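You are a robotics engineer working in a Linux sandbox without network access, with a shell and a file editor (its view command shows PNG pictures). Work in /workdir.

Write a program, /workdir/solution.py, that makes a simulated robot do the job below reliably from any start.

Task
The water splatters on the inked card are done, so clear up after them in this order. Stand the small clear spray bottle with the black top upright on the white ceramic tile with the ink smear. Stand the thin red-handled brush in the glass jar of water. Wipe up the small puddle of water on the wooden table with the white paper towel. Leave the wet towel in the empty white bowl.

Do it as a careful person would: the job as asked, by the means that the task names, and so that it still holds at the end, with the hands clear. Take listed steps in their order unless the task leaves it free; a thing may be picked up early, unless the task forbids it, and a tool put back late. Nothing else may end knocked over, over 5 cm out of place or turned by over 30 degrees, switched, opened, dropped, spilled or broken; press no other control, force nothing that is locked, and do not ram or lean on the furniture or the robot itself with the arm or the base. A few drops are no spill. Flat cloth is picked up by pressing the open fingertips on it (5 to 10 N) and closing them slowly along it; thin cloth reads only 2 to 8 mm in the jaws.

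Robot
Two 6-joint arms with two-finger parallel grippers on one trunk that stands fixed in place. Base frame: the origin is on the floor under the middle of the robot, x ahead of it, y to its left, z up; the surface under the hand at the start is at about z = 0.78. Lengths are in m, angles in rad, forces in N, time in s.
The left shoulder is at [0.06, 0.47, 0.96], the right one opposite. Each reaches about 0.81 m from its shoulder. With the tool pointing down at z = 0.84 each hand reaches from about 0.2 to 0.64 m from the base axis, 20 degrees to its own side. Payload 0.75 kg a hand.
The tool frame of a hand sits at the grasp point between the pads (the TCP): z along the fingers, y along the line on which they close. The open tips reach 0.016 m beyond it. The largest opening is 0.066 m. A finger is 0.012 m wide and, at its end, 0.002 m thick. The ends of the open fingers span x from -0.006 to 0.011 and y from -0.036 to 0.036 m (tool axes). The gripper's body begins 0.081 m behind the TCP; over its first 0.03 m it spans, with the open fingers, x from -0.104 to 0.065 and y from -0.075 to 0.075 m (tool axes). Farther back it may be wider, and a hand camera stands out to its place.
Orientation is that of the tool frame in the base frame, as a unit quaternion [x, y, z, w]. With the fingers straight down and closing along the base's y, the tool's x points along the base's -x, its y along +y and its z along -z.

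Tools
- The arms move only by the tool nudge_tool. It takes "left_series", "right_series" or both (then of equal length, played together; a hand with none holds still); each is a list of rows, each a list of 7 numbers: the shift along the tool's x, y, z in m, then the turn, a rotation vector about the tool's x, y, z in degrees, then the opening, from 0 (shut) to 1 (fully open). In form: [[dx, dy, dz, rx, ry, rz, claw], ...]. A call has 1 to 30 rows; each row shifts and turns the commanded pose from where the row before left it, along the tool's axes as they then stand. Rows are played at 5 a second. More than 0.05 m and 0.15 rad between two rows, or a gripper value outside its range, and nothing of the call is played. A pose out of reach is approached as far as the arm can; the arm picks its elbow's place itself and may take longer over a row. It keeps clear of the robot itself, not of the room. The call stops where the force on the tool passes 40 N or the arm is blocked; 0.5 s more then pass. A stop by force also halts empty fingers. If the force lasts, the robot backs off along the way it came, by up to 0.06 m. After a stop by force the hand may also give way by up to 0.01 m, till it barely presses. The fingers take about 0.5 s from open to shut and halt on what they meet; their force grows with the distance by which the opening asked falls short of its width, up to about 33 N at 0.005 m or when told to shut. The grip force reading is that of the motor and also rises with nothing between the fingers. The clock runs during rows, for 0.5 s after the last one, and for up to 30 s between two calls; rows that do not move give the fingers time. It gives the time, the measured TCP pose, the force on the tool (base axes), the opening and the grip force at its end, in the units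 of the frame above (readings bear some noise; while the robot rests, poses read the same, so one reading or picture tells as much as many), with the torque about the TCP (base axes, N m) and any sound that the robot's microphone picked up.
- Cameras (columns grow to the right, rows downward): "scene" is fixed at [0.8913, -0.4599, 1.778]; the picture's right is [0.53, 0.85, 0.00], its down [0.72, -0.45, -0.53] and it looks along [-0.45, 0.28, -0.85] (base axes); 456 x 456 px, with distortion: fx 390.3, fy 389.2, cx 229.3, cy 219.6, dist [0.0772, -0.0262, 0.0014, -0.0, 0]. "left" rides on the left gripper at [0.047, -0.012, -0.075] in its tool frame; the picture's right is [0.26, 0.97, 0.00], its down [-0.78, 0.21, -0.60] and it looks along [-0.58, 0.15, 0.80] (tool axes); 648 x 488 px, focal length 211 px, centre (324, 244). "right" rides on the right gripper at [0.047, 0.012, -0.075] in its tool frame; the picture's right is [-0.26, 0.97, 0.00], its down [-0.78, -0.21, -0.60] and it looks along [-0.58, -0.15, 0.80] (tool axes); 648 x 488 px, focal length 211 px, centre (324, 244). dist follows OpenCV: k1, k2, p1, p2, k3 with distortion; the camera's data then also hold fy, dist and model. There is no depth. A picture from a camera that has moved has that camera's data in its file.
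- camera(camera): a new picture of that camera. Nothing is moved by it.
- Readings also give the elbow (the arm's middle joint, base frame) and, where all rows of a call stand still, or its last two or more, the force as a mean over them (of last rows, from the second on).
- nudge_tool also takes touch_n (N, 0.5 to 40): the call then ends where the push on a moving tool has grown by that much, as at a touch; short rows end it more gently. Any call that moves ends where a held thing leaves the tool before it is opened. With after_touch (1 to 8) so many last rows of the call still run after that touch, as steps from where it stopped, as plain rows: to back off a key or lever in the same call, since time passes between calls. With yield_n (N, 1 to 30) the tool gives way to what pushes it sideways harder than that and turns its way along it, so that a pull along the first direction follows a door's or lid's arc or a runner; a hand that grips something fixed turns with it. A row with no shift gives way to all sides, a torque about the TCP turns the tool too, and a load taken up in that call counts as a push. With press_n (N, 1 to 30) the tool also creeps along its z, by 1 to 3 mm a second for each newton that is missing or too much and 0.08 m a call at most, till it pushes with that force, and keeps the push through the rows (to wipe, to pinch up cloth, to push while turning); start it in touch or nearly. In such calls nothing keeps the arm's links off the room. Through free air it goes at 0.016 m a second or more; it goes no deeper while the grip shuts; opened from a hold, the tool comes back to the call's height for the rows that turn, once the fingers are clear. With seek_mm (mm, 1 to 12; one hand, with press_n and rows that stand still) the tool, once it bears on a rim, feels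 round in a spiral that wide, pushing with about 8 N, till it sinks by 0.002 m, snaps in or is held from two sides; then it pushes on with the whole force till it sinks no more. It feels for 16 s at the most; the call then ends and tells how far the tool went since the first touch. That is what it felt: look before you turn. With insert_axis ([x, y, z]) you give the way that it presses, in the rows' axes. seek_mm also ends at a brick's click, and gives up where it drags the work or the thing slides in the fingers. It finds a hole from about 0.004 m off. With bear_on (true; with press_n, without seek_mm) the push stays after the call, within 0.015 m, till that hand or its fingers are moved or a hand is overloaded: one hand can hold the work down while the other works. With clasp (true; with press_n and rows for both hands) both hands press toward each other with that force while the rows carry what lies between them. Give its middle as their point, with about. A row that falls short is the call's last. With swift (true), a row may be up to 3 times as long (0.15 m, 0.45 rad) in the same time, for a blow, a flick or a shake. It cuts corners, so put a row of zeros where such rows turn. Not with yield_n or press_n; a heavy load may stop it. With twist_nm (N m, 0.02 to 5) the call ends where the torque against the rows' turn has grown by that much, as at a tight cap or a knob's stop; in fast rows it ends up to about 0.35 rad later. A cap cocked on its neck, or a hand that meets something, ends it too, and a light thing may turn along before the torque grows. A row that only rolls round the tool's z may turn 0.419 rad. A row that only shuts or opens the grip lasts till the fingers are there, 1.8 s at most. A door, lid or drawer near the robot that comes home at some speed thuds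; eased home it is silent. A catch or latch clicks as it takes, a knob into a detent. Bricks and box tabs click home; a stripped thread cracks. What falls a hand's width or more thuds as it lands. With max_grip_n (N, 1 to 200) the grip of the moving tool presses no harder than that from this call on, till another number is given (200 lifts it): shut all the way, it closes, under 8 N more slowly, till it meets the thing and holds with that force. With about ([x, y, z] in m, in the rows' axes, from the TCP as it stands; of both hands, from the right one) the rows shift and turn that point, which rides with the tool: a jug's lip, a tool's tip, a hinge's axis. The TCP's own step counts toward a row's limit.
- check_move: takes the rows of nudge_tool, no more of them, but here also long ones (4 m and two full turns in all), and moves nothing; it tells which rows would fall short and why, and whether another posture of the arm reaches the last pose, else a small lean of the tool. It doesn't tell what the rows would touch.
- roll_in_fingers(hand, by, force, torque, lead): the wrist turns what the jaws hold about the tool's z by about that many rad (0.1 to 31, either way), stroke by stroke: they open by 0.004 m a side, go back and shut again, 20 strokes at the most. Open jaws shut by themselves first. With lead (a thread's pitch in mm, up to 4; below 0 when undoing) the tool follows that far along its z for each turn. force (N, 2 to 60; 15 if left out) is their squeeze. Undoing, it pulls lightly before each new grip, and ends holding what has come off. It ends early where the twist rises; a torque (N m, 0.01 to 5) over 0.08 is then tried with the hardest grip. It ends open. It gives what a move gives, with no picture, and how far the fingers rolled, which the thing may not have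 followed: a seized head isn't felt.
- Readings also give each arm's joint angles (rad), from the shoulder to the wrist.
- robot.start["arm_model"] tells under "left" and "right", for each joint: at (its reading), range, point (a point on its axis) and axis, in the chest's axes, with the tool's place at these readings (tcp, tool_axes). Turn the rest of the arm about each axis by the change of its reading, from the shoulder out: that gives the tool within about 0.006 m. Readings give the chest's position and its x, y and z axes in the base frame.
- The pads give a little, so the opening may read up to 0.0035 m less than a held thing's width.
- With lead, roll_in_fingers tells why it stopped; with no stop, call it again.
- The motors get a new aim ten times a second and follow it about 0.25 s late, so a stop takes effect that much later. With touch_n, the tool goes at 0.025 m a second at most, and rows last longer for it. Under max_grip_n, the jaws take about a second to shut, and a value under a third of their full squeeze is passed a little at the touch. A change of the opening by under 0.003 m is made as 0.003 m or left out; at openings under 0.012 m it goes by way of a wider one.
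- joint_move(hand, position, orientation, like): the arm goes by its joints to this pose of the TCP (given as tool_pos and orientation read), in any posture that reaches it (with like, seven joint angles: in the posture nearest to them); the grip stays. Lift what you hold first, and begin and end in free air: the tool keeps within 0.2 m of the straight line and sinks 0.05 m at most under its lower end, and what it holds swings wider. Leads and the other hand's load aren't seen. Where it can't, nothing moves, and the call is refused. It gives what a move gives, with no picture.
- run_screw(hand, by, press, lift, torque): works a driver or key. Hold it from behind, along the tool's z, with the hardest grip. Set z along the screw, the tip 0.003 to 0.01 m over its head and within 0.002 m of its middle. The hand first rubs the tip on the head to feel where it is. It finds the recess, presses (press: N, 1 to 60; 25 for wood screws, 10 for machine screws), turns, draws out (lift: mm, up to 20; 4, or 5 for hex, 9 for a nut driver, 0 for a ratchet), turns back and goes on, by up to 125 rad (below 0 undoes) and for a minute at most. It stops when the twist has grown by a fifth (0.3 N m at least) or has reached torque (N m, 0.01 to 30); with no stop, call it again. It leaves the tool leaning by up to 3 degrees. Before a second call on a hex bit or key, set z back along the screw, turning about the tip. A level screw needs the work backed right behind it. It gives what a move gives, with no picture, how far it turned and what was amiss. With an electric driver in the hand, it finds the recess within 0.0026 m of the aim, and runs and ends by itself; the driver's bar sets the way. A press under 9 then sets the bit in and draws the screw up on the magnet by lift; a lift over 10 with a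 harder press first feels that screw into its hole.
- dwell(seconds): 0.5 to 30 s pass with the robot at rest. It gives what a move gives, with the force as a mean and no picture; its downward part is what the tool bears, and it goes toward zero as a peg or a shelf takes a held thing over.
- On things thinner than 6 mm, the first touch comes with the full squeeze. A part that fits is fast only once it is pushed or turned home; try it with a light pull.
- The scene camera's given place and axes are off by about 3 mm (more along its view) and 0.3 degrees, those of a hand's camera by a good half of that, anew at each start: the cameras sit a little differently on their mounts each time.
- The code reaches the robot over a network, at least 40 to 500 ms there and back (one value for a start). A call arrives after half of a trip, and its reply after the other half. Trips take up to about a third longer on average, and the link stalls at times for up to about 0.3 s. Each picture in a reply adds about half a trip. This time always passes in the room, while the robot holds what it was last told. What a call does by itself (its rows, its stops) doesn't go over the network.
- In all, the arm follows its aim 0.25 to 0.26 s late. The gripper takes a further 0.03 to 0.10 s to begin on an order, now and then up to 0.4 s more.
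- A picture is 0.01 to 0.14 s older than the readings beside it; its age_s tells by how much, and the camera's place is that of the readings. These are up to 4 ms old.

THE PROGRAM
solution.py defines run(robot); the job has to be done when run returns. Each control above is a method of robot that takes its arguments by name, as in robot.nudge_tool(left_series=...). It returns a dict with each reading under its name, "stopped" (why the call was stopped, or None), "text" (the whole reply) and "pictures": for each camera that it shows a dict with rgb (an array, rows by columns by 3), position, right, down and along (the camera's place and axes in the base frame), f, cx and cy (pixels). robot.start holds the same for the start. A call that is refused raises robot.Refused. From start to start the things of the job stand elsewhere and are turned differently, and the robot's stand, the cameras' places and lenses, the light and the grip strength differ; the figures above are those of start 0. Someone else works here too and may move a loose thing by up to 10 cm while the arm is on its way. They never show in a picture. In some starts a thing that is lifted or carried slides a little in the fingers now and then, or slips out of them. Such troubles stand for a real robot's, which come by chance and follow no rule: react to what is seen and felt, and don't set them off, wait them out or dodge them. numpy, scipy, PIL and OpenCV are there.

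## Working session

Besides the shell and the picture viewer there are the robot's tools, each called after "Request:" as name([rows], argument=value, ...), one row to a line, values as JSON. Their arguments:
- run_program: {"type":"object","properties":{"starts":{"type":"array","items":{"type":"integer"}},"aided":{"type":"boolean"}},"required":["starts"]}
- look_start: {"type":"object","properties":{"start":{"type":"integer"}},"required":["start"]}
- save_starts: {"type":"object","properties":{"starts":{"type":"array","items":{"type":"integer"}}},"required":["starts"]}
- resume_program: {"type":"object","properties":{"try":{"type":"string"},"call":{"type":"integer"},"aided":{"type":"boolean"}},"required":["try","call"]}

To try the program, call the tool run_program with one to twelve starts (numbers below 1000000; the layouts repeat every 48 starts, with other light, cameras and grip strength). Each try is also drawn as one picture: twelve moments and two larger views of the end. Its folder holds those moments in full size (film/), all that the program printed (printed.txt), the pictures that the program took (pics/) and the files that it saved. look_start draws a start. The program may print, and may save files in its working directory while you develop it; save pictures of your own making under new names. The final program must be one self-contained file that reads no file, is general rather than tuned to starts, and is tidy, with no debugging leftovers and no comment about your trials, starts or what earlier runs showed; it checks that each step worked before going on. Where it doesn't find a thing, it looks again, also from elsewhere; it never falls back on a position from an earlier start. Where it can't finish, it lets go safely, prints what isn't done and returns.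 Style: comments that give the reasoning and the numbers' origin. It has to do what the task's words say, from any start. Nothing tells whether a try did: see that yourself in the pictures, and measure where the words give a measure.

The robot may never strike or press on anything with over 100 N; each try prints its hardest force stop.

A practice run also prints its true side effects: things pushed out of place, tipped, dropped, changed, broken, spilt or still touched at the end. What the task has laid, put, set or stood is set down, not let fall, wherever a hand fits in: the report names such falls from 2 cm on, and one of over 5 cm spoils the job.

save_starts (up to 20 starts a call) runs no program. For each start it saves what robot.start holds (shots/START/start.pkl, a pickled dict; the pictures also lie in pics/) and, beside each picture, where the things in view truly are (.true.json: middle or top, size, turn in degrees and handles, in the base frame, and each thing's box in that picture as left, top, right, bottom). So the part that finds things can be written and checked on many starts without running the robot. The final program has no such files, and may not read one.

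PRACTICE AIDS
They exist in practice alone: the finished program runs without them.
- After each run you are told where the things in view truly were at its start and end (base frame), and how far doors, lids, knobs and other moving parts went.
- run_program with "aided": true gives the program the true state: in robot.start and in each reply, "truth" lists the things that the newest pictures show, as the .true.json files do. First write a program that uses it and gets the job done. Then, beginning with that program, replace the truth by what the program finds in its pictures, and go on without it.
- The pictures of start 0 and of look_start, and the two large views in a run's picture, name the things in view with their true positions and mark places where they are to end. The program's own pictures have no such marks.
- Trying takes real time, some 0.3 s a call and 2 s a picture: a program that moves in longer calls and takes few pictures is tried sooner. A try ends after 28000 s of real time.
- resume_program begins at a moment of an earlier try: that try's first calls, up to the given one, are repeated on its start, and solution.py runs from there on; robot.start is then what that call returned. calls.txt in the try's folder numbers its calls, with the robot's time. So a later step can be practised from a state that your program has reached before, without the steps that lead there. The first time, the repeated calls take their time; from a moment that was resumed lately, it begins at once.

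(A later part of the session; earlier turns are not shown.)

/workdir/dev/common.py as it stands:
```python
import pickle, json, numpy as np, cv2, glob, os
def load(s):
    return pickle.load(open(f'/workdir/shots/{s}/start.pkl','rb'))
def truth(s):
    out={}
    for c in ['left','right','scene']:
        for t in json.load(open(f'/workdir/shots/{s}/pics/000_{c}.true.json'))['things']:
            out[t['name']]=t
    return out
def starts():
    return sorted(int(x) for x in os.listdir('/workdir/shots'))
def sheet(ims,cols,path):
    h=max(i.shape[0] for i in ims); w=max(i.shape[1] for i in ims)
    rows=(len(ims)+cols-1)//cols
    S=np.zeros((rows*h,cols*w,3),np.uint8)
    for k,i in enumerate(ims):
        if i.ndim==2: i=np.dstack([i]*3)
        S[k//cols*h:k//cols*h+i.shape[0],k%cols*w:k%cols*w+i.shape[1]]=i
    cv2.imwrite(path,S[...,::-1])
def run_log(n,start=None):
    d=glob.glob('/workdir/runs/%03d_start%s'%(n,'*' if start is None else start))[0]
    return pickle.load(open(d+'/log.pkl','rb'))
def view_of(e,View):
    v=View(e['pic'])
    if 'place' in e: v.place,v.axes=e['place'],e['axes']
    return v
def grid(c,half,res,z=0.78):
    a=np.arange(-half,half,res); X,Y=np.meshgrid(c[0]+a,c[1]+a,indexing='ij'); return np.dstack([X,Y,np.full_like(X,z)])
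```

View /workdir/runs/026_start244/film.png

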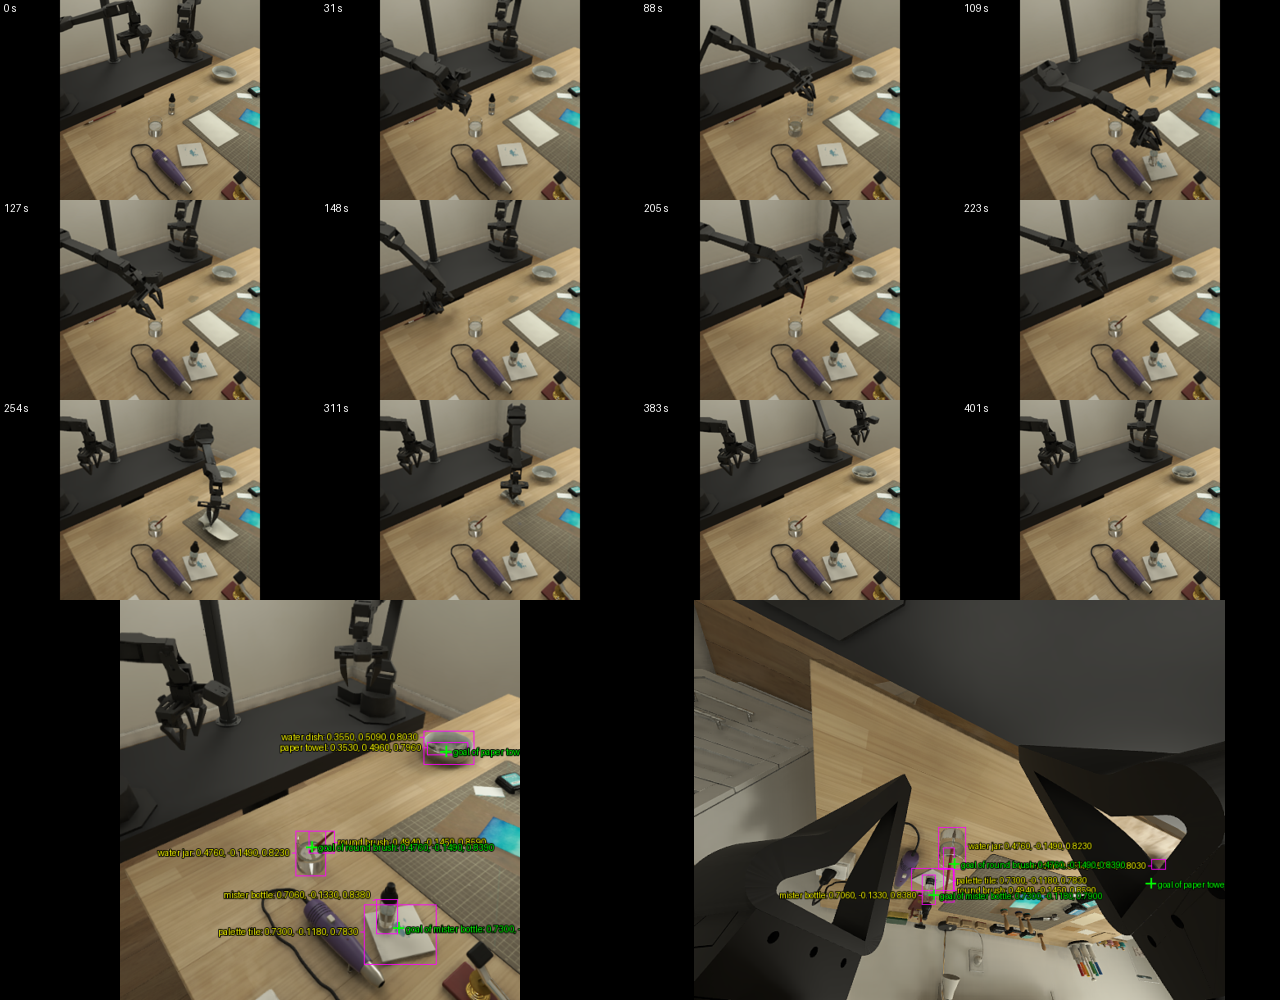

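```bash
cd /workdir/dev; ls ../runs/026_start244/pics | head -60; grep -n -B14 -A14 "Trouble" ../runs/026_start250/printed.txt | cut -c1-170; grep -n -B6 -A6 "Trouble" ../runs/026_start213/printed.txt | cut -c1-170; cat rp.py
```

```text
000_left.json
000_left.png
000_right.json
000_right.png
000_scene.json
000_scene.png
004_left.json
004_left.png
006_left.json
006_left.png
009_left.json
009_left.png
011_left.json
011_left.png
015_right.json
015_right.png
018_right.json
018_right.png
020_right.json
020_right.png
023_right.json
023_right.png
026_right.json
026_right.png
027_scene.json
027_scene.png
031_right.json
031_right.png
033_right.json
033_right.png
035_right.json
035_right.png
043_right.json
043_right.png
044_left.json
044_left.png
045_scene.json
045_scene.png
054_right.json
054_right.png
055_left.json
055_left.png
056_scene.json
056_scene.png
058_right.json
058_right.png
059_left.json
059_left.png
060_scene.json
060_scene.png
070_right.json
070_right.png
071_scene.json
071_scene.png
073_right.json
073_right.png
074_scene.json
074_scene.png
078_right.json
078_right.png
21-   faults r [ 0.8  0.6 -0.  -2.2  0.1  3.3 -0.5 -0.2  0.9] [11. -0. -1. -0.  1.  0.]
22-   #21 note tile True 0.880 [ 0.66  -0.088  0.78 ]  
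23-   #21 note bottle True 0.883 [0.43 0.   0.78] [0. 0. 1.] 
24-#22 78s r move [ 0.343 -0.016  1.02 ] err [-1  0 -2] 0.6 lean 53 q[ 1.3  0.6  1.  -0.9  1.6  1.6] F[2 3 5] o0.0660
25-#23 79s r move [0.355 0.028 0.919] err [0 1 2] 0.4 lean 53 q[ 1.3  0.9  0.8 -0.9  1.5  1.7] F[ -7 -23   0] o0.0660
26-   #24 refind bottle 0.91 c [0.421 0.001 0.832] foot [0.421 0.001 0.781] d [-9.  1. -2.] ang 0.0 tilt 0 
27-#25 82s r move [0.391 0.013 0.88 ] err [ 0 -1  0] 0.4 lean 52 q[ 1.2  0.9  0.9 -0.9  1.4  1.8] F[2 5 4] o0.0660
28-   #26 refind bottle 0.90 c [ 0.436 -0.006  0.83 ] foot [ 0.436 -0.006  0.779] d [15. -8. -2.] ang 0.0 tilt 0 
29-#27 84s r move [ 0.435 -0.006  0.854] err [ 1  0 -2] 0.3 lean 52 q[ 1.2  1.   1.  -0.9  1.3  1.8] F[0 3 4] o0.0660
30-   #28 refind bottle 0.81 c [ 0.434 -0.004  0.831] foot [ 0.434 -0.004  0.78 ] d [-2.  2.  1.] ang 0.0 tilt 0 
31-#29 86s r move [ 0.433 -0.004  0.855] err [ 0  0 -3] 0.6 lean 53 q[ 1.2  1.   1.  -0.9  1.3  1.8] F[ 7 16 -5] o0.0660
32-#30 86s r move [ 0.433 -0.004  0.855] err [-1 -1  3] 0.1 lean 53 q[ 1.2  1.   1.  -0.9  1.3  1.8] F[ 0  0 -7] o0.0660
33-#31 89s r jaws (0.0, 4) {'max_grip_n': 25} [ 0.432 -0.004  0.86 ] q[ 1.2  1.   1.  -0.9  1.3  1.8] F[ 5 12 -1] o0.0289
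34-#32 91s r move [ 0.428 -0.013  0.9  ] err [-1  0  0] 0.1 lean 52 q[ 1.2  0.9  1.  -0.9  1.4  1.7] F[11 23 -4] o0.0167
35:Trouble: the bottle is not in the jaws
36-#33 92s l jaws (1.0, 2) {} [0.165 0.274 1.038] q[ 1.1 -0.5  2.1 -0.   1.5  0.4] F[ 1 -2 -1] o0.0660
37-#34 93s r jaws (0.0, 2) {} [ 0.427 -0.013  0.9  ] q[ 1.2  0.8  1.  -0.9  1.4  1.7] F[ 9 19 -5] o0.0167
38-#35 96s r jaws (0.453030303030303, 2) {} [ 0.427 -0.014  0.9  ] q[ 1.2  0.8  1.  -0.9  1.4  1.7] F[2 3 1] o0.0296
39-#36 98s r move [0.39  0.001 0.931] err [ 0  1 -1] 0.6 lean 52 q[ 1.2  0.8  1.  -0.9  1.5  1.7] F[ 0 -1 -7] o0.0296
40-#37 99s r move [ 0.381 -0.027  1.02 ] err [-1 -1 -1]  lean 52 q[ 1.2  0.6  1.1 -0.9  1.5  1.6] F[ 8 22  1] o0.0296
41-#38 103s r move [ 0.39 -0.06  1.02] err [1 0 4] 0.8 lean 18 q[ 0.9  0.3  1.2  0.   1.2 -0. ] F[13 16  5] o0.0656
42-   faults r [ 0.8  0.6 -0.  -2.1  0.2  3.3 -0.5 -0.2  0.9] [11. -0. -1. -0.  1.  0.]
43-   #40 note tile True 0.882 [ 0.66  -0.088  0.78 ]  
44-   #40 note bottle True 0.877 [ 0.431 -0.01   0.78 ] [0. 0. 1.] 
45-#41 108s r move [ 0.351 -0.028  1.02 ] err [-1  0 -2] 0.9 lean 45 q[ 1.3  0.6  1.  -0.7  1.6  1.6] F[2 2 4] o0.0656
46-#42 110s r move [0.365 0.015 0.929] err [1 3 2] 0.7 lean 45 q[ 1.3  0.8  0.9 -0.8  1.5  1.7] F[ -7 -24  -1] o0.0656
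47-   #43 refind bottle 0.95 c [ 0.432 -0.015  0.831] foot [ 0.432 -0.015  0.779] d [ 1. -5. -4.] ang 0.0 tilt 0 
48-#44 112s r move [ 0.406 -0.005  0.882] err [ 0 -3 -2] 0.4 lean 45 q[ 1.2  0.9  1.  -0.8  1.4  1.7] F[2 3 4] o0.0656
49-#45 113s r move [ 0.406 -0.005  0.882] err [1 1 0] 0.1 lean 45 q[ 1.2  0.9  1.  -0.8  1.4  1.7] F[ -8 -22   0] o0.0656
54-   #54 note jar True 0.592 [ 0.368 -0.055  0.78 ]  
55-   #54 note brush True 0.911 [ 0.244 -0.163  0.78 ] [-0.574 -0.819  0.   ] 
56-#55 149s r move [ 0.249 -0.204  1.02 ] err [ 0 -1 -2] 0.8 lean 16 q[ 0.8 -0.1  1.8  0.4  1.4  2.9] F[-10  -8  -7] o0.0252
57-#56 151s r move [ 0.249 -0.204  0.877] err [-1  3  1] 0.4 lean 17 q[0.8 0.1 2.1 0.4 1.  2.8] F[3 2 6] o0.0252
58-   #57 refind brush 1.14 c [ 0.247 -0.163  0.784] foot [ 0.297 -0.093  0.784] d [ 4. -1.  0.] ang 0.6 tilt 90 
59-#57 151s r move [ 0.236 -0.188  0.83 ] err [ 12 -13  48] 0.7 lean 17 q[0.8 0.1 2.1 0.4 1.  2.8] F[3 2 6] o0.0252
60:Trouble: a pose is out of reach
61-#58 153s l jaws (1.0, 2) {} [0.167 0.271 1.038] q[ 1.  -0.5  2.1  0.   1.5  0.3] F[ 2 -6  0] o0.0657
62-#59 154s r jaws (0.3787878787878788, 2) {} [ 0.247 -0.201  0.877] q[0.8 0.1 2.1 0.4 1.  2.8] F[2 1 5] o0.0252
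63-#60 156s r move [ 0.257 -0.211  0.924] err [ 3 -5  1] 0.7 lean 16 q[0.7 0.  2.  0.4 1.1 2.8] F[ -2   0 -10] o0.0252
64-#61 158s r move [ 0.259 -0.216  1.02 ] err [ 0 -1 -1]  lean 16 q[ 0.7 -0.1  1.8  0.4  1.4  2.9] F[ -1  -1 -10] o0.0252
65-#62 164s r move [ 0.213 -0.214  1.02 ] err [-2  2  2] 0.4 lean 17 q[ 1.  -0.3  2.1  0.1  1.1  0. ] F[ 8 11  6] o0.0655
66-   faults r [ 1.5 -0.5 -0.3 -3.8 -1.3  0.4  0.7  0.1  0.1] [ -5. -13.   1.   2.   2.   0.]
# offline replay of a recorded run
import pickle,glob,cv2,sys,numpy as np,io,contextlib
from common import sheet
import full; from full import *
def rundir(n,s=None): return sorted(glob.glob('/workdir/runs/%03d_start%s'%(n,'*' if s is None else s)))[0]
def rec(d): return pickle.load(open(d+'/rec.pkl','rb'))
def files(d,R): return dict(zip([i for i,r in enumerate(R) if r[0]=='camera'],sorted(glob.glob(d+'/pics/*.png'))[3:]))
def reply(d,R,i):
    rep=dict(R[i][2]); rep['pictures']={c:dict(p,rgb=cv2.imread(files(d,R)[i] if i else d+'/pics/000_%s.png'%c)[...,::-1].copy()) for c,p in rep['pictures'].items()}; return rep
class Replay:
    replay=True
    class Refused(Exception): pass
    def __init__(s,d,upto=1e9): s.d=d; s.R=rec(d); s.i=0; s.start=reply(d,s.R,0); s.upto=upto
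    def __getattr__(s,name):
        def call(**kw):
            s.i+=1
            if s.i>=len(s.R) or s.i>s.upto or s.R[s.i][0]!=name or kw.get('camera')!=s.R[s.i][1].get('camera'): raise EOFError('diverged at %d'%s.i)
            return reply(s.d,s.R,s.i)
        return call
def replay(d,hook=None,upto=1e9,quiet=True):
    full.REC.clear(); full.HOOK[:]=[hook] if hook else []
    try:
        with contextlib.redirect_stdout(io.StringIO()) if quiet else contextlib.nullcontext(): full.run(Replay(d,upto))
    except EOFError as e: print(e)
def eyes(d,want=lambda e:True):
    R=rec(d); F=files(d,R); p=d+'/eyes.pkl'
    import os
    if not os.path.exists(p): p='/workdir/dev/eyes/'+os.path.basename(d)+'.pkl'
    for e in pickle.load(open(p,'rb')):
        if not want(e): continue
        vs=[]
        for i,pl,ax,op,wood in e['views']:
            pic=dict(list(R[i][2]['pictures'].values())[0],rgb=cv2.imread(F[i])[...,::-1].copy()); v=View(pic,wood); v.place,v.axes=pl,ax
            v.open=np.unpackbits(op)[:v.open.size].reshape(v.open.shape).astype(np.float32); v.free=v.free*v.open; vs.append(v)
        yield dict(e,views=vs,idx=e['views'][-1][0],masks={k:np.unpackbits(m)[:GRID[...,0].size].reshape(GRID.shape[:2])>0 for k,m in e['masks'].items()})
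def rundirs(*ns): return [d for n in ns for d in sorted(glob.glob('/workdir/runs/%03d_start*'%n),key=lambda d:int(d.split('start')[1]))]
def crop(v,c,half=0.09,size=220,rods=(),model=None):
    p=v.project(np.array([c]))[0]; h=half*v.focal[0]/max(np.dot(c-v.place,v.axes[:,2]),0.02); k=size/2/h
    M=np.array([[k,0,size/2-k*p[0]],[0,k,size/2-k*p[1]]]); im=cv2.warpAffine((v.rgb*(0.6+0.4*v.open[...,None])+[0,0,40]*(1-v.open[...,None])).astype(np.uint8),M,(size,size),flags=cv2.INTER_CUBIC)
    for rod,col in zip(rods,[(0,255,0),(255,0,0)]):
        for b in model:
            if b.weight<0: continue
            for hh,r in zip(b.heights,b.radii):
                cc=rod.foot+rod.axis*hh; sd=unit(np.cross(rod.axis,cc-v.place))
                for q in v.project(np.array([cc+sd*r,cc-sd*r])): cv2.circle(im,tuple(int(x) for x in M@[q[0],q[1],1]),1,col,-1)
    return im
```

```bash
cd /workdir/dev; for d in ../runs/02[0456]_* ../runs/01[5-9]_*; do echo -n "${d##*/}: "; grep -A2 "max_grip_n': 25" $d/printed.txt | grep -o "o0\.[0-9]*" | tr '\n' ' '; echo; done | awk '{print}' | head -120
```

```text
020_start101: 
020_start104: 
020_start107: 
020_start110: 
020_start113: 
020_start116: 
020_start119: 
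020_start123: 
020_start130: 
020_start96: 
020_start97: 
020_start98: 
024_start147: o0.0298 o0.0298 o0.0298 
024_start148: o0.0284 o0.0284 o0.0284 
024_start150: o0.0279 o0.0278 o0.0278 
024_start151: o0.0293 o0.0293 o0.0293 
024_start153: o0.0294 o0.0294 o0.0294 
024_start154: o0.0293 o0.0296 o0.0296 
024_start156: o0.0295 o0.0295 o0.0295 
024_start157: o0.0290 o0.0290 o0.0290 
024_start159: o0.0295 o0.0295 o0.0295 
024_start160: o0.0281 o0.0281 o0.0281 
024_start162: o0.0296 o0.0296 o0.0296 
024_start178: o0.0293 o0.0293 o0.0293 
025_start163: o0.0292 o0.0292 o0.0292 
025_start165: o0.0277 o0.0277 o0.0277 
025_start166: o0.0293 o0.0293 o0.0293 
025_start168: o0.0293 o0.0293 o0.0293 
025_start169: o0.0294 o0.0294 o0.0294 
025_start170: o0.0295 o0.0295 o0.0295 
025_start172: o0.0292 o0.0292 o0.0292 
025_start173: o0.0291 o0.0291 o0.0291 
025_start174: o0.0298 o0.0298 o0.0298 
025_start175: o0.0286 o0.0286 o0.0286 
025_start196: o0.0292 o0.0292 o0.0292 
025_start202: o0.0286 o0.0286 o0.0286 
026_start213: o0.0292 o0.0292 o0.0292 
026_start215: o0.0294 o0.0294 o0.0294 
026_start221: o0.0288 o0.0288 o0.0288 
026_start223: o0.0302 o0.0302 o0.0302 
026_start224: o0.0290 o0.0290 o0.0284 
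026_start225: o0.0294 o0.0294 o0.0294 
026_start232: o0.0294 o0.0294 o0.0294 
026_start233: o0.0295 o0.0295 o0.0294 
026_start236: o0.0294 o0.0294 o0.0294 
026_start244: o0.0287 o0.0244 o0.0244 
026_start246: o0.0294 o0.0294 o0.0294 
026_start250: o0.0289 o0.0167 o0.0296 o0.0306 o0.0306 
015_start11: 
015_start17: o0.0296 o0.0296 o0.0296 o0.0292 o0.0292 o0.0292 
015_start18: o0.0294 o0.0294 o0.0294 
015_start19: o0.0298 o0.0298 o0.0294 
015_start20: o0.0292 o0.0292 o0.0292 
015_start21: o0.0271 o0.0270 o0.0271 
015_start22: o0.0294 o0.0294 o0.0294 
015_start24: o0.0290 o0.0290 o0.0290 
016_start11: o0.0285 o0.0285 o0.0285 
016_start29: o0.0283 o0.0283 o0.0283 
016_start30: o0.0284 o0.0284 o0.0283 
016_start31: o0.0296 o0.0296 o0.0296 
016_start32: o0.0289 o0.0289 o0.0289 
016_start33: o0.0294 o0.0294 o0.0294 
016_start34: o0.0297 o0.0297 o0.0297 
016_start37: o0.0300 o0.0300 o0.0300 
016_start39: o0.0299 o0.0299 o0.0299 
016_start40: o0.0274 o0.0274 o0.0274 
016_start41: o0.0302 o0.0302 o0.0302 
016_start44: o0.0295 o0.0295 o0.0295 
017_start25: o0.0293 o0.0293 o0.0293 o0.0302 o0.0302 o0.0302 
017_start26: o0.0303 o0.0303 o0.0303 
017_start27: o0.0293 o0.0293 o0.0293 
017_start28: o0.0285 o0.0285 o0.0285 o0.0277 o0.0277 o0.0277 
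017_start35: o0.0281 o0.0281 o0.0281 
018_start26: o0.0289 o0.0289 o0.0289 o0.0299 o0.0000 o0.0299 o0.0299 
018_start35: o0.0277 o0.0277 o0.0277 o0.0274 o0.0274 
018_start36: o0.0285 o0.0285 o0.0285 o0.0284 o0.0284 o0.0284 
018_start38: o0.0293 o0.0291 o0.0293 o0.0304 o0.0298 o0.0298 
018_start42: o0.0276 o0.0276 o0.0274 o0.0286 o0.0286 o0.0286 
018_start43: o0.0297 o0.0297 o0.0297 o0.0289 o0.0289 o0.0289 
019_start26: o0.0289 o0.0299 o0.0299 o0.0292 o0.0292 o0.0292 
019_start35: o0.0277 o0.0277 o0.0277 o0.0296 o0.0296 o0.0296 o0.0300 o0.0300 o0.0300 
019_start45: o0.0296 o0.0296 
019_start46: o0.0293 o0.0289 
019_start47: o0.0281 o0.0281 
```

```bash
cd /workdir/dev; cat > v2.py <<'EOF'
import cv2,numpy as np
d='/workdir/runs/026_start244/pics/'
ims=[]
for n in ['035_right','043_right','054_right','058_right','044_left','055_left']:
    im=cv2.imread(d+n+'.png'); 
    if 'left' in n: im=cv2.resize(im[120:364,162:486],(648,488))
    cv2.putText(im,n,(5,20),0,0.7,(0,255,255),2); ims.append(im)
cv2.imwrite('a.png',np.vstack([np.hstack(ims[:3]),np.hstack(ims[3:])]))
EOF
python v2.py; cat p3_arm.py
```

```text
# ---------------------------------------------------------------------------------------------------------------------
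# The arms

# A hull round one finger, in tool axes from the face of its pad.
FINGER = np.array([[0.012, 0, 0.017], [-0.007, 0, 0.017], [-0.016, 0, -0.04], [-0.016, 0, -0.085],
                   [0.022, 0.003, -0.02], [0.028, 0.025, -0.037], [0.028, 0.05, -0.06], [0, 0.05, -0.085]])
# The two edges of the fingertips. The front one is the lower when the lean is above 0.
TIP_FRONT, TIP_BACK = np.array([0.011, 0, 0.016]), np.array([-0.006, 0, 0.016])


def fingers(opening):
    return [(FINGER + [0, opening / 2, 0]) * [1, side, 1] for side in (1, -1)]


def hand_points(opening):
    """Points on the outside of the hand, in tool axes."""
    half = np.array(box((-0.015, 0.018), [opening / 2 + 0.015], [-0.01])  # fingers
                    + box((-0.025, 0, 0.028), [opening / 2 + 0.03], (-0.035, -0.055))  # their roots
                    + box((-0.03, 0, 0.03), (0.015, 0.045, 0.077), (-0.072, -0.095))  # their rail
                    + box([0.067], [0.022], (-0.068, -0.088))  # camera
                    + box((-0.11, -0.085, -0.06), [0.026], (-0.095, -0.135))  # the body's long side
                    + box((-0.04, 0.04), [0.035], (-0.15, -0.19, -0.23)))  # wrist
    return np.vstack([half, half * [1, -1, 1]])


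def wrist(tcp, axes):
    return tcp - WRIST * axes[:, 2]


class Arm:
    """One arm, moved to poses (TCP, tool axes) of the scene camera's frame in spite of its faulty readings."""

    JOINTS = [0, 1, 3, 4, 5, 6]  # the third of the seven readings belongs to no joint and stays 0
    # How large the faults may be. Together they make up the 2 to 6 degrees and few millimetres of the description.
    FAULT_SIZES = np.r_[np.array([1.5, 1.5, 1.5, 4, 3, 3]) * DEG,  # offsets of the joints
                        [1.5 * DEG] * 3,  # give of shoulder, elbow and wrist under gravity, per m of lever
                        [0.012, 0.012, 0.004],  # shift of the scene camera's frame: 3 mm and 0.3 degrees at 1.2 m
                        [0.002] * 3]  # seat of the hand camera

    def __init__(self, robot, side):
        self.robot, self.side = robot, side
        model, chest = robot.start["arm_model"][side], np.array(robot.start["chest position"])
        self.zero, self.limits, hinges, pins = (np.array(model[key])[self.JOINTS]
                                                for key in ("at", "range", "axis", "point"))
        self.hinges, self.pins = unit(hinges), pins + chest
        self.shoulder = self.pins[1]
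        self.zero_tcp = np.array(model["tcp"]) + chest
        self.zero_axes = Rotation.from_matrix(np.transpose(model["tool_axes"])).as_matrix()
        self.faults = np.zeros(15)
        self.fixes = []  # where the camera was seen to be, at which joint readings
        self.claw = 1.0
        self.drag = np.array([0, 0.3, 0, 0, 0, 0])  # which way friction holds each joint back, from -1 to 1
        self.read(robot.start)
        view = View(robot.start["pictures"][side])
        axes = Rotation.from_quat(robot.start[side + "_orientation"]).as_matrix()
        self.mount = axes.T @ (view.place - robot.start[side + "_tool_pos"]), axes.T @ view.axes
        self.wood = view.wood

    def read(self, reply):
        self.joints = np.array(reply[self.side + "_joint angles"])[self.JOINTS]
        self.opening = reply[self.side + "_opening"]
        self.elbow = np.array(reply[self.side + "_elbow"])

    # Where the arm is

    def nominal(self, joints):
        """TCP, tool axes and Jacobian as the robot itself reckons them."""
        axes, shift, hinges, pins = np.eye(3), np.zeros(3), [], []
        for hinge, pin, rotation in zip(self.hinges, self.pins, turn(self.hinges * (joints - self.zero)[:, None])):
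            hinges.append(axes @ hinge)
            pins.append(axes @ pin + shift)
            axes, shift = axes @ rotation, shift + axes @ (pin - rotation @ pin)
        tcp = axes @ self.zero_tcp + shift
        return tcp, axes @ self.zero_axes, np.hstack([np.cross(hinges, tcp - np.array(pins)), hinges]).T

    def actual(self, joints, faults=None):
        """The same with the faults put in."""
        faults = self.faults if faults is None else faults
        lever = self.nominal(joints)[2][2]
        give = np.array([0, faults[6], faults[7], faults[8], faults[8], 0])
        tcp, axes, jacobian = self.nominal(joints + faults[:6] - give * lever)
        return tcp + faults[9:12], axes, jacobian

    def pose(self):
        return self.actual(self.joints)[:2]

    def bodies(self):
        """Hulls round hand, fingers, upper arm and forearm (6 cm thick), to mask them out of other cameras' views."""
        tcp, axes = self.pose()
        link = np.array(box(*[(-0.03, 0.03)] * 3))
        hand = hand_points(self.opening)
        return ([tcp + part @ axes.T for part in [hand[hand[:, 2] < -0.06]] + fingers(self.opening)]
                + [np.vstack([self.elbow + link, end + link]) for end in (self.shoulder, wrist(tcp, axes))])

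    def lens(self, joints, faults):
        tcp, axes, _ = self.actual(joints, faults)
        return tcp + axes @ (self.mount[0] + faults[12:]), axes @ self.mount[1]

    def look(self, reply=None):
        """A view of the hand's camera, without the fingers."""
        view = View((reply or self.robot.camera(camera=self.side))["pictures"][self.side], self.wood)
        view.place, view.axes = self.mount
        view = view.without(fingers(self.opening))
        view.joints = self.joints
        view.place, view.axes = self.lens(self.joints, self.faults)
        return view

    def calibrate(self, views, scene):
        """Learn the faults from these views and correct their poses. The first time, the doubt narrows in rounds."""
        earlier = self.fixes
        for shift, spin in [(0.004, 1.0)] if earlier else [(0.02, 6.0), (0.008, 2.0), (0.004, 1.0)]:
            self.fixes = list(earlier)
            for view in views:
                change, spread, match = align(view, scene, np.diag([shift] * 3 + [spin * DEG] * 3) ** 2)
                if match > 0.45:  # pictures that are not in register hardly correlate
                    seen = view.moved(change)
                    # The fit knows nothing of play in the joints or of things' thickness, so it is trusted less.
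                    noise = 4 * spread + np.diag([0.0015] * 3 + [0.4 * DEG] * 3) ** 2
                    self.fixes.append((view.joints, seen.place, seen.axes, np.linalg.inv(noise)))
            self.refit()
            for view in views:
                view.place, view.axes = self.lens(view.joints, self.faults)

    def refit(self):
        """Least squares over all fixes; those that disagree count less and less (six errors square to 6 on average)."""
        for tolerance in (1e4, 100, 20, 10, 10):
            information = np.diag(self.FAULT_SIZES ** -2)
            pull = -information @ self.faults
            for joints, place, axes, weight in self.fixes:
                poses = [self.lens(joints, self.faults + nudge) for nudge in np.eye(16, 15) * 1e-4]
                misses = np.array([np.r_[place - p, turn_of(axes @ a.T)] for p, a in poses])
                miss, slope = misses[15], (misses[15] - misses[:15]) / 1e-4
                weight = weight / (1 + miss @ weight @ miss / tolerance)
                information, pull = information + slope @ weight @ slope.T, pull + slope @ weight @ miss
            self.faults = self.faults + np.linalg.solve(information, pull)

    # What it can reach

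    def solve(self, tcp, axes, joints):
        """Joint readings for a pose, by damped Newton steps from the given ones; None if there are none."""
        for _ in range(25):
            now, now_axes, jacobian = self.actual(joints)
            miss = np.r_[tcp - now, turn_of(axes @ now_axes.T)]
            if np.abs(miss).max() < 3e-4:
                return joints
            step = jacobian.T @ np.linalg.solve(jacobian @ jacobian.T + 1e-4 * np.eye(6), miss)
            joints = np.clip(joints + step * min(1, 0.5 / np.abs(step).max()), *self.limits.T)
        return None

    def bearing(self, point):
        return heading_of(point - self.shoulder)

    def span(self, tcp, axes):
        return np.linalg.norm(wrist(tcp, axes) - self.shoulder)

    def posture(self, tcp, axes):
        """Joint readings for a pose, always with the elbow up and the wrist bent down, so that no move flips them."""
        joints = np.array([self.bearing(wrist(tcp, axes)) * self.hinges[0, 2], 0.3, 1.5, 0, 1.0, 0])
        rest = self.actual(joints)[1].T @ axes
        roll = np.arctan2(rest[1, 0] - rest[0, 1], rest[0, 0] + rest[1, 1])
        joints[5] = roll * np.sign(self.hinges[5] @ self.zero_axes[:, 2])
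        return self.solve(tcp, axes, np.clip(joints, *self.limits.T))

    def strain(self, tcp, axes):
        """A cost for poses near the arm's limits and singular postures: 0 is at ease, 1 begins to be awkward."""
        joints = self.posture(tcp, axes) if self.span(tcp, axes) < 0.63 else None  # upper arm plus forearm
        if joints is None:
            return np.inf
        room = np.minimum(joints - self.limits[:, 0], self.limits[:, 1] - joints).min()
        excess = [(1.1 - joints[2]) / 0.2,  # a straightening elbow, at which the joints' friction ...
                  (0.85 - joints[2]) / 0.05,  # ... soon reads as a force near the 40 N that stops a call
                  (joints[2] - 2.3) / 0.15,  # a folded elbow
                  (0.4 - joints[4]) / 0.15,  # a straight wrist
                  (abs(joints[3]) - 1.2) / 0.4,  # a twisted forearm
                  (0.3 - room) / 0.1,  # any joint near its end
                  (0.2 - apart(wrist(tcp, axes), self.shoulder)) / 0.04]  # the wrist near the arm's own base
        return (np.maximum(excess, 0) ** 2).sum()

    # Moving

    def command(self, joints):
        """The pose to ask for so that the soft joints come to rest at these readings.

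        The numbers are the joints' lag behind their command in degrees, as their own readings give it. The shoulder
        bears the arm, so its friction and its sag grow with the lever.
        """
        lever = abs(self.nominal(joints)[2][2, 1])
        friction = np.array([0.25, 0.5 + 1.3 * lever, 0.5, 0.3, 0.35, 0.2])
        sag = np.array([0, 2.4 * lever - 0.5, 0, 0, 0, 0])
        return self.nominal(joints + (self.drag * friction - sag) * DEG)[:2]

    def play(self, rows, **options):
        """Play rows, 30 to a call. Any stop (force, a blocked arm, a lost load) is trouble."""
        for first in range(0, len(rows), 30):
            series = {self.side + "_series": np.array(rows[first:first + 30]).tolist()}
            reply = self.robot.nudge_tool(**series, **options)
            self.read(reply)
            if reply["stopped"]:
                raise Trouble(reply["stopped"])

    def move(self, tcp, axes=None, step=0.025, claw=None):
        """Take the TCP straight to a pose, by step a row, while the wrist turns the way that its joints allow."""
        here, here_axes = self.pose()
        axes = here_axes if axes is None else axes
        begin, end = self.joints, self.posture(tcp, axes)
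        if end is None:
            raise Trouble("a pose is out of reach")
        self.claw = self.claw if claw is None else claw
        count = int(max(np.linalg.norm(tcp - here) / step, np.abs(end - begin).max() / 0.12,
                        np.linalg.norm(turn_of(here_axes.T @ axes)) / 0.11)) + 1
        rows, before, (last, last_axes) = [], begin, self.command(begin)
        for part in np.arange(1, count + 1) / count:
            between = begin + part * (end - begin)
            joints = self.solve(here + part * (tcp - here), self.actual(between)[1], between)
            joints = between if joints is None else joints
            self.drag = np.clip(self.drag + (joints - before) / (0.2 * DEG), -1, 1)  # friction reverses with the joint
            point, point_axes = self.command(joints)
            shift, spin = point - last, turn_of(last_axes.T @ point_axes)
            parts = int(max(np.linalg.norm(shift) / 0.045, np.linalg.norm(spin) / 0.14)) + 1  # within a row's limits
            rows += [np.r_[(last_axes @ turn(spin * i / parts)).T @ shift / parts, spin / parts / DEG, self.claw]
                     for i in range(parts)]
            before, last, last_axes = joints, point, point_axes
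        self.play(rows)

    def settle(self, tcp, axes, step):
        """Move, and correct what friction leaves over, down to 3 mm."""
        for _ in range(3):
            self.move(tcp, axes, step)
            if np.linalg.norm(tcp - self.pose()[0]) < 0.003:
                break

    def jaws(self, claw, rows, press=None, **options):
        """Bring the jaws to claw in the course of so many rows, pressing straight down meanwhile if asked to."""
        if press:
            options.update(press_n=press, insert_axis=(-self.pose()[1][2]).tolist())
        begin = claw if claw == self.claw else np.clip(self.opening / FULL_OPENING, 0, 1)
        # Under 12 mm the gripper makes small changes by way of a wider opening, which would let go.
        values = [value for value in np.linspace(begin, claw, rows + 1)[1:-1] if value * FULL_OPENING > 0.012]
        self.claw = claw
        self.play([np.r_[np.zeros(6), value] for value in values + [claw, claw]], **options)

    def touch_down(self, force):
        """Creep down until the hand sinks no more. Friction drowns the force reading, so the height has to tell."""
        for index in range(12):  # a free hand sinks 2 mm a call or more
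            height = self.pose()[0][2]
            self.jaws(self.claw, 4, press=force)
            if index and self.pose()[0][2] > height - 0.0007:  # the first call may only take up the friction
                return
        raise Trouble("the hand meets nothing to rest on")
```

View /workdir/dev/a.png

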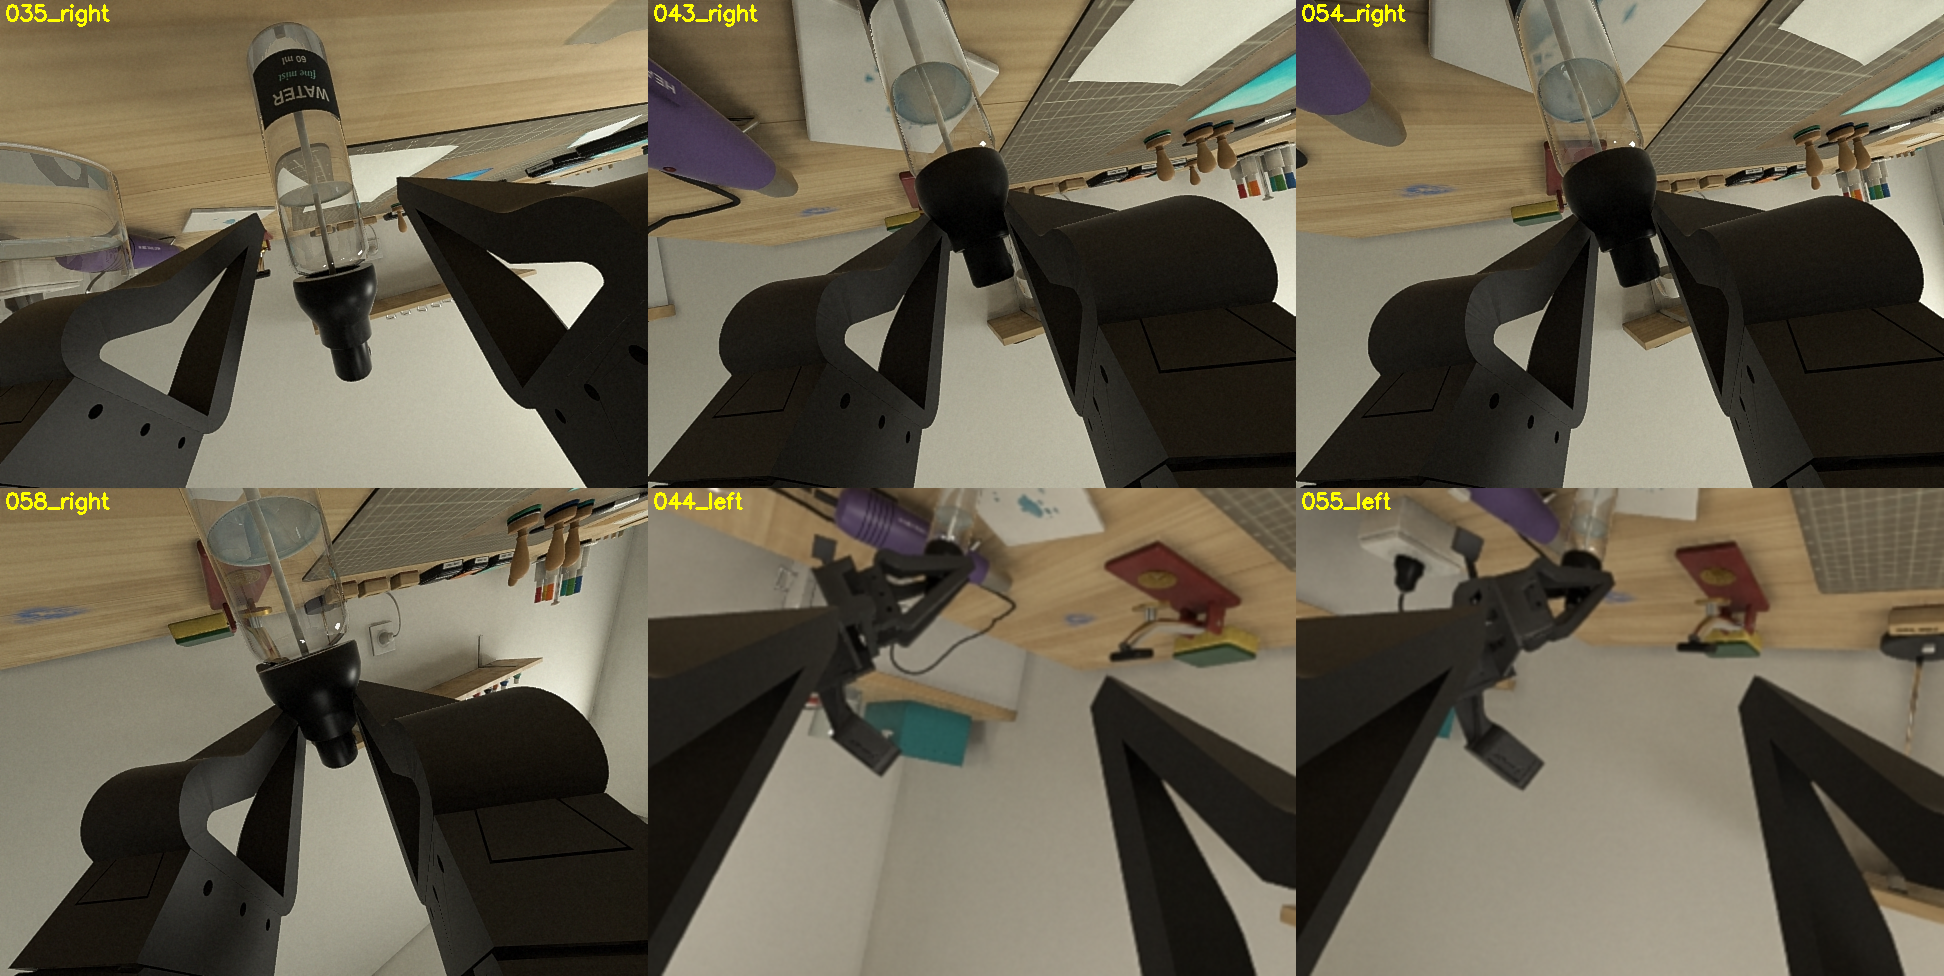

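```bash
cd /workdir/dev; cat s5.py; python s5.py 2>&1 | tail -30; sed -n 1,175p p2_find.py
```

```text
from rp import *
out=[]
for d in rundirs(13,14,15,16,21,24,25,26,27,28):
    try: R=rec(d)
    except Exception: continue
    for j,r in enumerate(R):
        if r[1].get('max_grip_n')==200 and r[1].get('press_n')==3:
            side='left' if 'left_series' in r[1] else 'right'; o=[]
            for q in R[j:]:
                if side+'_series' in q[1]:
                    if q[1][side+'_series'][-1][6]>0: break
                    o.append(q[2][side+'_opening']*1e3)
            out.append((abs(np.arcsin(r[1]['insert_axis'][1])/DEG),d.split('/')[-1].replace('start',''),o[0],o[-1]))
out.sort(reverse=True)
print(len(out),'grasps;',sum(o[0]>4 for o in out),'tilted')
for o in out:
    if o[0]>4 or o[3]<1: print('tilt %.0f %s %.1f -> %.1f'%o)
tilt 16 026_244 6.6 -> 6.6
tilt 16 025_202 6.6 -> 6.6
tilt 16 026_232 6.7 -> 6.7
tilt 16 016_41 6.6 -> 6.6
tilt 16 026_250 6.8 -> 6.8
tilt 15 016_40 6.5 -> 6.5
tilt 8 016_30 7.2 -> 7.2
tilt 8 024_160 6.5 -> 6.5
tilt 8 026_213 6.5 -> 6.5
tilt 8 024_151 6.5 -> 6.5
tilt 8 015_24 6.6 -> 6.6
tilt 8 016_11 6.8 -> 6.7
tilt 8 013_0 7.4 -> 7.4
tilt 8 014_16 7.3 -> 7.3
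tilt 8 014_13 6.7 -> 6.7
tilt 8 026_224 6.7 -> 6.4
tilt 8 014_7 7.4 -> 7.7
tilt 8 016_37 6.6 -> 6.6
tilt 8 025_172 6.9 -> 6.9
tilt 8 025_168 6.5 -> 6.5
tilt 8 025_174 6.6 -> 6.6
tilt 8 016_31 6.6 -> 6.6
tilt 8 025_169 6.5 -> 6.5
tilt 8 015_11 6.7 -> 6.7
tilt 8 014_11 7.4 -> 7.4
tilt 8 013_4 7.3 -> 7.3
tilt 8 013_3 7.0 -> 7.0
tilt 8 016_39 6.5 -> 6.5
tilt 7 024_147 6.6 -> 6.6
tilt 0 014_8 7.3 -> 0.0
# ---------------------------------------------------------------------------------------------------------------------
# Finding the bottle and the brush. Both are rods: round bodies with a foot and an axis.

Rod = namedtuple("Rod", "foot axis score")
# A stretch of a rod, by heights above the foot and radii. A weight below 0 says that it must not have that shade.
Band = namedtuple("Band", "shade heights radii weight")

BOTTLE = [
    Band("black", [0.090, 0.094, 0.098, 0.109, 0.114, 0.122, 0.127],
         [0.0165, 0.0165, 0.016, 0.011, 0.011, 0.007, 0.007], 1.0),  # collar, neck and button
    Band("black", [0.017, 0.024, 0.031], [BOTTLE_RADIUS] * 3, 0.3),  # the label, which does not go all round
    Band("black", [0.058, 0.066, 0.074, 0.082], [BOTTLE_RADIUS] * 4, -0.4),  # the clear body
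    Band("black", [0.135, 0.14, 0.15], [0.007] * 3, -0.3),  # the air above the button
]
# The hand that holds the bottle sees little of its top, so there the outline of the clear body counts most.
HELD_BOTTLE = [BOTTLE[0]._replace(weight=0.4), Band("edge", np.linspace(0.005, 0.06, 14), [0.016] * 14, 1.0)]
# A black plug has much the shape of the bottle's top, but it sits on a wide, white socket strip.
NOT_A_PLUG = Band("grey", [0.03, 0.045, 0.06, 0.075], [0.042] * 4, -0.4)
BRUSH = [  # its foot is the tip of the bristles
    Band("red", np.linspace(0.05, 0.169, 12), np.interp(np.arange(12), [0, 3, 11], [0.0035, 0.004, 0.0018]), 1.0),
    Band("red", [0.036, 0.044, 0.175, 0.183], [0.002] * 4, -0.3),  # the ferrule, and the air beyond the handle
    Band("dim", [0.010, 0.015, 0.020], [0.003, 0.0035, 0.0035], 0.25),  # the bristles, which tell the ends apart
]


def rod_score(view, model, feet, axes):
    """For each of many poses: how well a rod fits the picture (about 1 at best), and how much of it is in sight."""
    def mean(shade, points):
        points = np.stack(points, 1).reshape(len(feet), -1, 3)
        seen = view.sample(view.open, points).mean(1)
        return view.sample(shade, points).mean(1) / np.maximum(seen, 0.3), seen  # a mere glimpse counts for less

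    score, sight = 0.0, []
    for band in model:
        centres = feet[:, None] + axes[:, None] * np.asarray(band.heights)[:, None]
        rays = centres - view.place
        side = unit(np.cross(axes[:, None], rays))
        front = np.cross(axes[:, None], side)
        radius = np.asarray(band.radii)[:, None]
        shade = view.shades[band.shade] * view.open
        if band.weight < 0:
            # Seen along the axis the bands hide each other, so only a view from the side can object.
            sideways = ramp(-(unit(rays) * front).sum(-1).mean(1), 0.2, 0.6)
            flanks = [centres + 0.7 * radius * (front + sign * side) for sign in (1, -1)]
            score = score + band.weight * sideways * mean(shade, flanks)[0]
            continue
        # The outline lies where the lines of sight graze the body, a little toward the camera.
        slant = np.clip(radius / np.maximum(-(rays * front).sum(-1, keepdims=True), 1e-6), 0, 0.9)
        edges = [(slant * front + sign * np.sqrt(1 - slant ** 2) * side)[:, :, None] for sign in (1, -1)]
        if band.shade == "edge":
            score = score + band.weight * mean(shade, [centres + edge[:, :, 0] * radius for edge in edges])[0]
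            continue
        # Compare inside with outside, from 1.5 pixels (the lens's blur) off the outline.
        steps = 1.5 * np.linalg.norm(rays, axis=-1, keepdims=True) / view.focal[0] + radius * [0, 0.3, 0.7]
        (inside, seen), (outside, _) = (mean(shade, [centres[:, :, None] + edge * radii[..., None] for edge in edges])
                                        for radii in (np.maximum(radius - steps, 0), radius + steps))
        score = score + band.weight * (inside - outside)
        sight.append(seen)
    return score, sight[0]


def fit_rod(views, model, pose_of, guesses, spread):
    """The pose that fits all views best: the best of the guesses, refined by the cross-entropy method.

    pose_of turns rows of parameters into feet and axes; spread is how far apart the guesses lie.
    """
    def scores(trials):
        feet, axes = np.broadcast_arrays(*pose_of(trials))
        score, sight = np.moveaxis([rod_score(view, model, feet, axes) for view in views], 1, 0)
        return (score * sight).sum(0) / np.maximum(sight.sum(0), 0.7)

    if len(guesses) == 0:
        return Rod(np.zeros(3), UP, -1.0)
    chance = np.random.default_rng(0)
    guesses = chance.permutation(guesses)[:24000]  # this bounds the time, and the batches bound the memory
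    batches = np.array_split(guesses, len(guesses) // 3000 + 1)
    best = guesses[np.argmax(np.concatenate([scores(batch) for batch in batches]))]
    scatter = np.diag(np.square(spread))
    for _ in range(9):
        trials = np.vstack([best, chance.multivariate_normal(best, scatter, 300)])
        values = scores(trials)
        leaders = trials[np.argsort(-values)[:25]]
        best, scatter = leaders[0], 1.3 * np.cov(leaders.T)
    foot, axis = np.broadcast_arrays(*pose_of(leaders.mean(0)[None]))
    return Rod(foot[0], axis[0], values.max())


def spots(views, shade, height, stride, allowed):
    """Places over which some view shows a shade at that height: the only ones worth a guess."""
    points = GRID[::stride, ::stride] + UP * height
    hits = sum(view.sample(view.shades[shade] * view.open, points) > 0.35 for view in views)
    return points[(hits > 0) & allowed[::stride, ::stride]][:, :2]


def with_headings(places, count):
    return np.c_[np.repeat(places, count, 0), np.tile(np.arange(count) * 2 * np.pi / count, len(places))]


def lying(radius, middle):
    """Poses of a lying rod, from the place of the point at middle from its foot, and its heading."""
    return lambda p: (np.c_[p[:, :2], np.full(len(p), TABLE + radius)] - middle * toward(p[:, 2]), toward(p[:, 2]))


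def find_standing_bottle(views, allowed, model=BOTTLE):
    level = TABLE + 0.003  # between the table and the tile's top
    return fit_rod(views, model, lambda p: (np.c_[p, np.full(len(p), level)], UP),
                   spots(views, "black", 0.1, 2, allowed), [0.004, 0.004])


def find_lying_bottle(views, allowed):
    guesses = with_headings(spots(views, "black", BOTTLE_RADIUS, 3, allowed), 16)
    return fit_rod(views, BOTTLE + [NOT_A_PLUG], lying(BOTTLE_RADIUS, 0.1), guesses, [0.005, 0.005, 0.2])


def find_lying_brush(views, allowed):
    guesses = with_headings(spots(views, "red", 0.004, 1, allowed), 60)
    return fit_rod(views, BRUSH, lying(0.004, 0.11), guesses, [0.005, 0.005, 0.05])


def find_propped_brush(views, jar, runs):
    """The brush leaning on the jar's rim. runs is the range of its tip's distance from there, counted outward."""
    low, high = np.transpose([(-3.3, 3.3), runs] + [(-0.01, 0.01)] * 2)  # heading, run, error of the jar's place

    def pose_of(p):
        p = np.clip(p, low, high)
        outward = toward(p[:, 0])
        rim = at(jar, TABLE + JAR_HEIGHT) + 0.03 * outward + p[:, 2:] @ np.eye(2, 3)
        span = UP * (JAR_HEIGHT - 0.003) - p[:, 1:2] * outward
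        return rim - span, unit(span)

    guesses = np.random.default_rng(0).uniform(low, high, (24000, 4))
    return fit_rod(views, BRUSH, pose_of, guesses, [0.06, 0.005, 0.003, 0.003])


def refind_rod(views, model, rod, shifts, hinge, pivot):
    """A rod near a known pose: moved by up to about each of the shifts, and turned by up to about hinge at pivot."""
    def pose_of(p):
        p = np.clip(p, -1.3, 1.3)
        rotations = turn(p[:, :1] * hinge)
        return pivot + rotations @ (rod.foot - pivot) + p[:, 1:] @ shifts, rotations @ rod.axis

    guesses = np.random.default_rng(0).uniform(-1, 1, (2000, 1 + len(shifts)))
    return fit_rod(views, model, pose_of, guesses, np.full(1 + len(shifts), 0.25))


# ---------------------------------------------------------------------------------------------------------------------
# Finding the jar, the bowl, the tile and the puddle. For every cell of the table as the thing's middle, each score
# function tells how well a view fits (about 1 at best) and how much of the thing that view would see.

Place = namedtuple("Place", "centre score")


def stencil(radius):
    """The offsets of the cells round a cell, as complex numbers."""
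    steps = np.arange(-int(radius / CELL) - 1, int(radius / CELL) + 2) * CELL
    return steps[:, None] + 1j * steps[None, :]


def ring_mean(view, image, inner, outer, height):
    """The mean of an image over a level ring round each cell, and the share of that ring that is in sight."""
    ring = (np.abs(stencil(outer)) >= inner) & (np.abs(stencil(outer)) <= outer)
    total, seen = (cv2.filter2D(view.sample(layer, GRID + UP * height), -1, (ring / ring.sum()).astype(np.float32),
                                borderType=cv2.BORDER_CONSTANT) for layer in (image * view.free, view.free))
    return total / np.maximum(seen, 0.3), seen


def rim_score(view, radius, height):
    """How well edges follow a level circle. A rim may be bright or dark: squaring the gradient drops its sign."""
    points = GRID + UP * height
    seen = shrink(view.sample(view.free, points) > 0.99, 3)
    slope = np.dot(np.dstack(np.gradient(view.sample(view.shades["light"], points))), [1, 1j])
    grain = seen * slope ** 2 / (blur(np.abs(slope) ** 2, 1) + 0.02 ** 2)  # 0.02 is the pictures' noise
    offsets = stencil(radius + 2 * CELL)
    ring = ramp(np.abs(np.abs(offsets) - radius), 2 * CELL, 0.5 * CELL)
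    kernel = ring / ring.sum() * np.exp(2j * np.angle(offsets))
```

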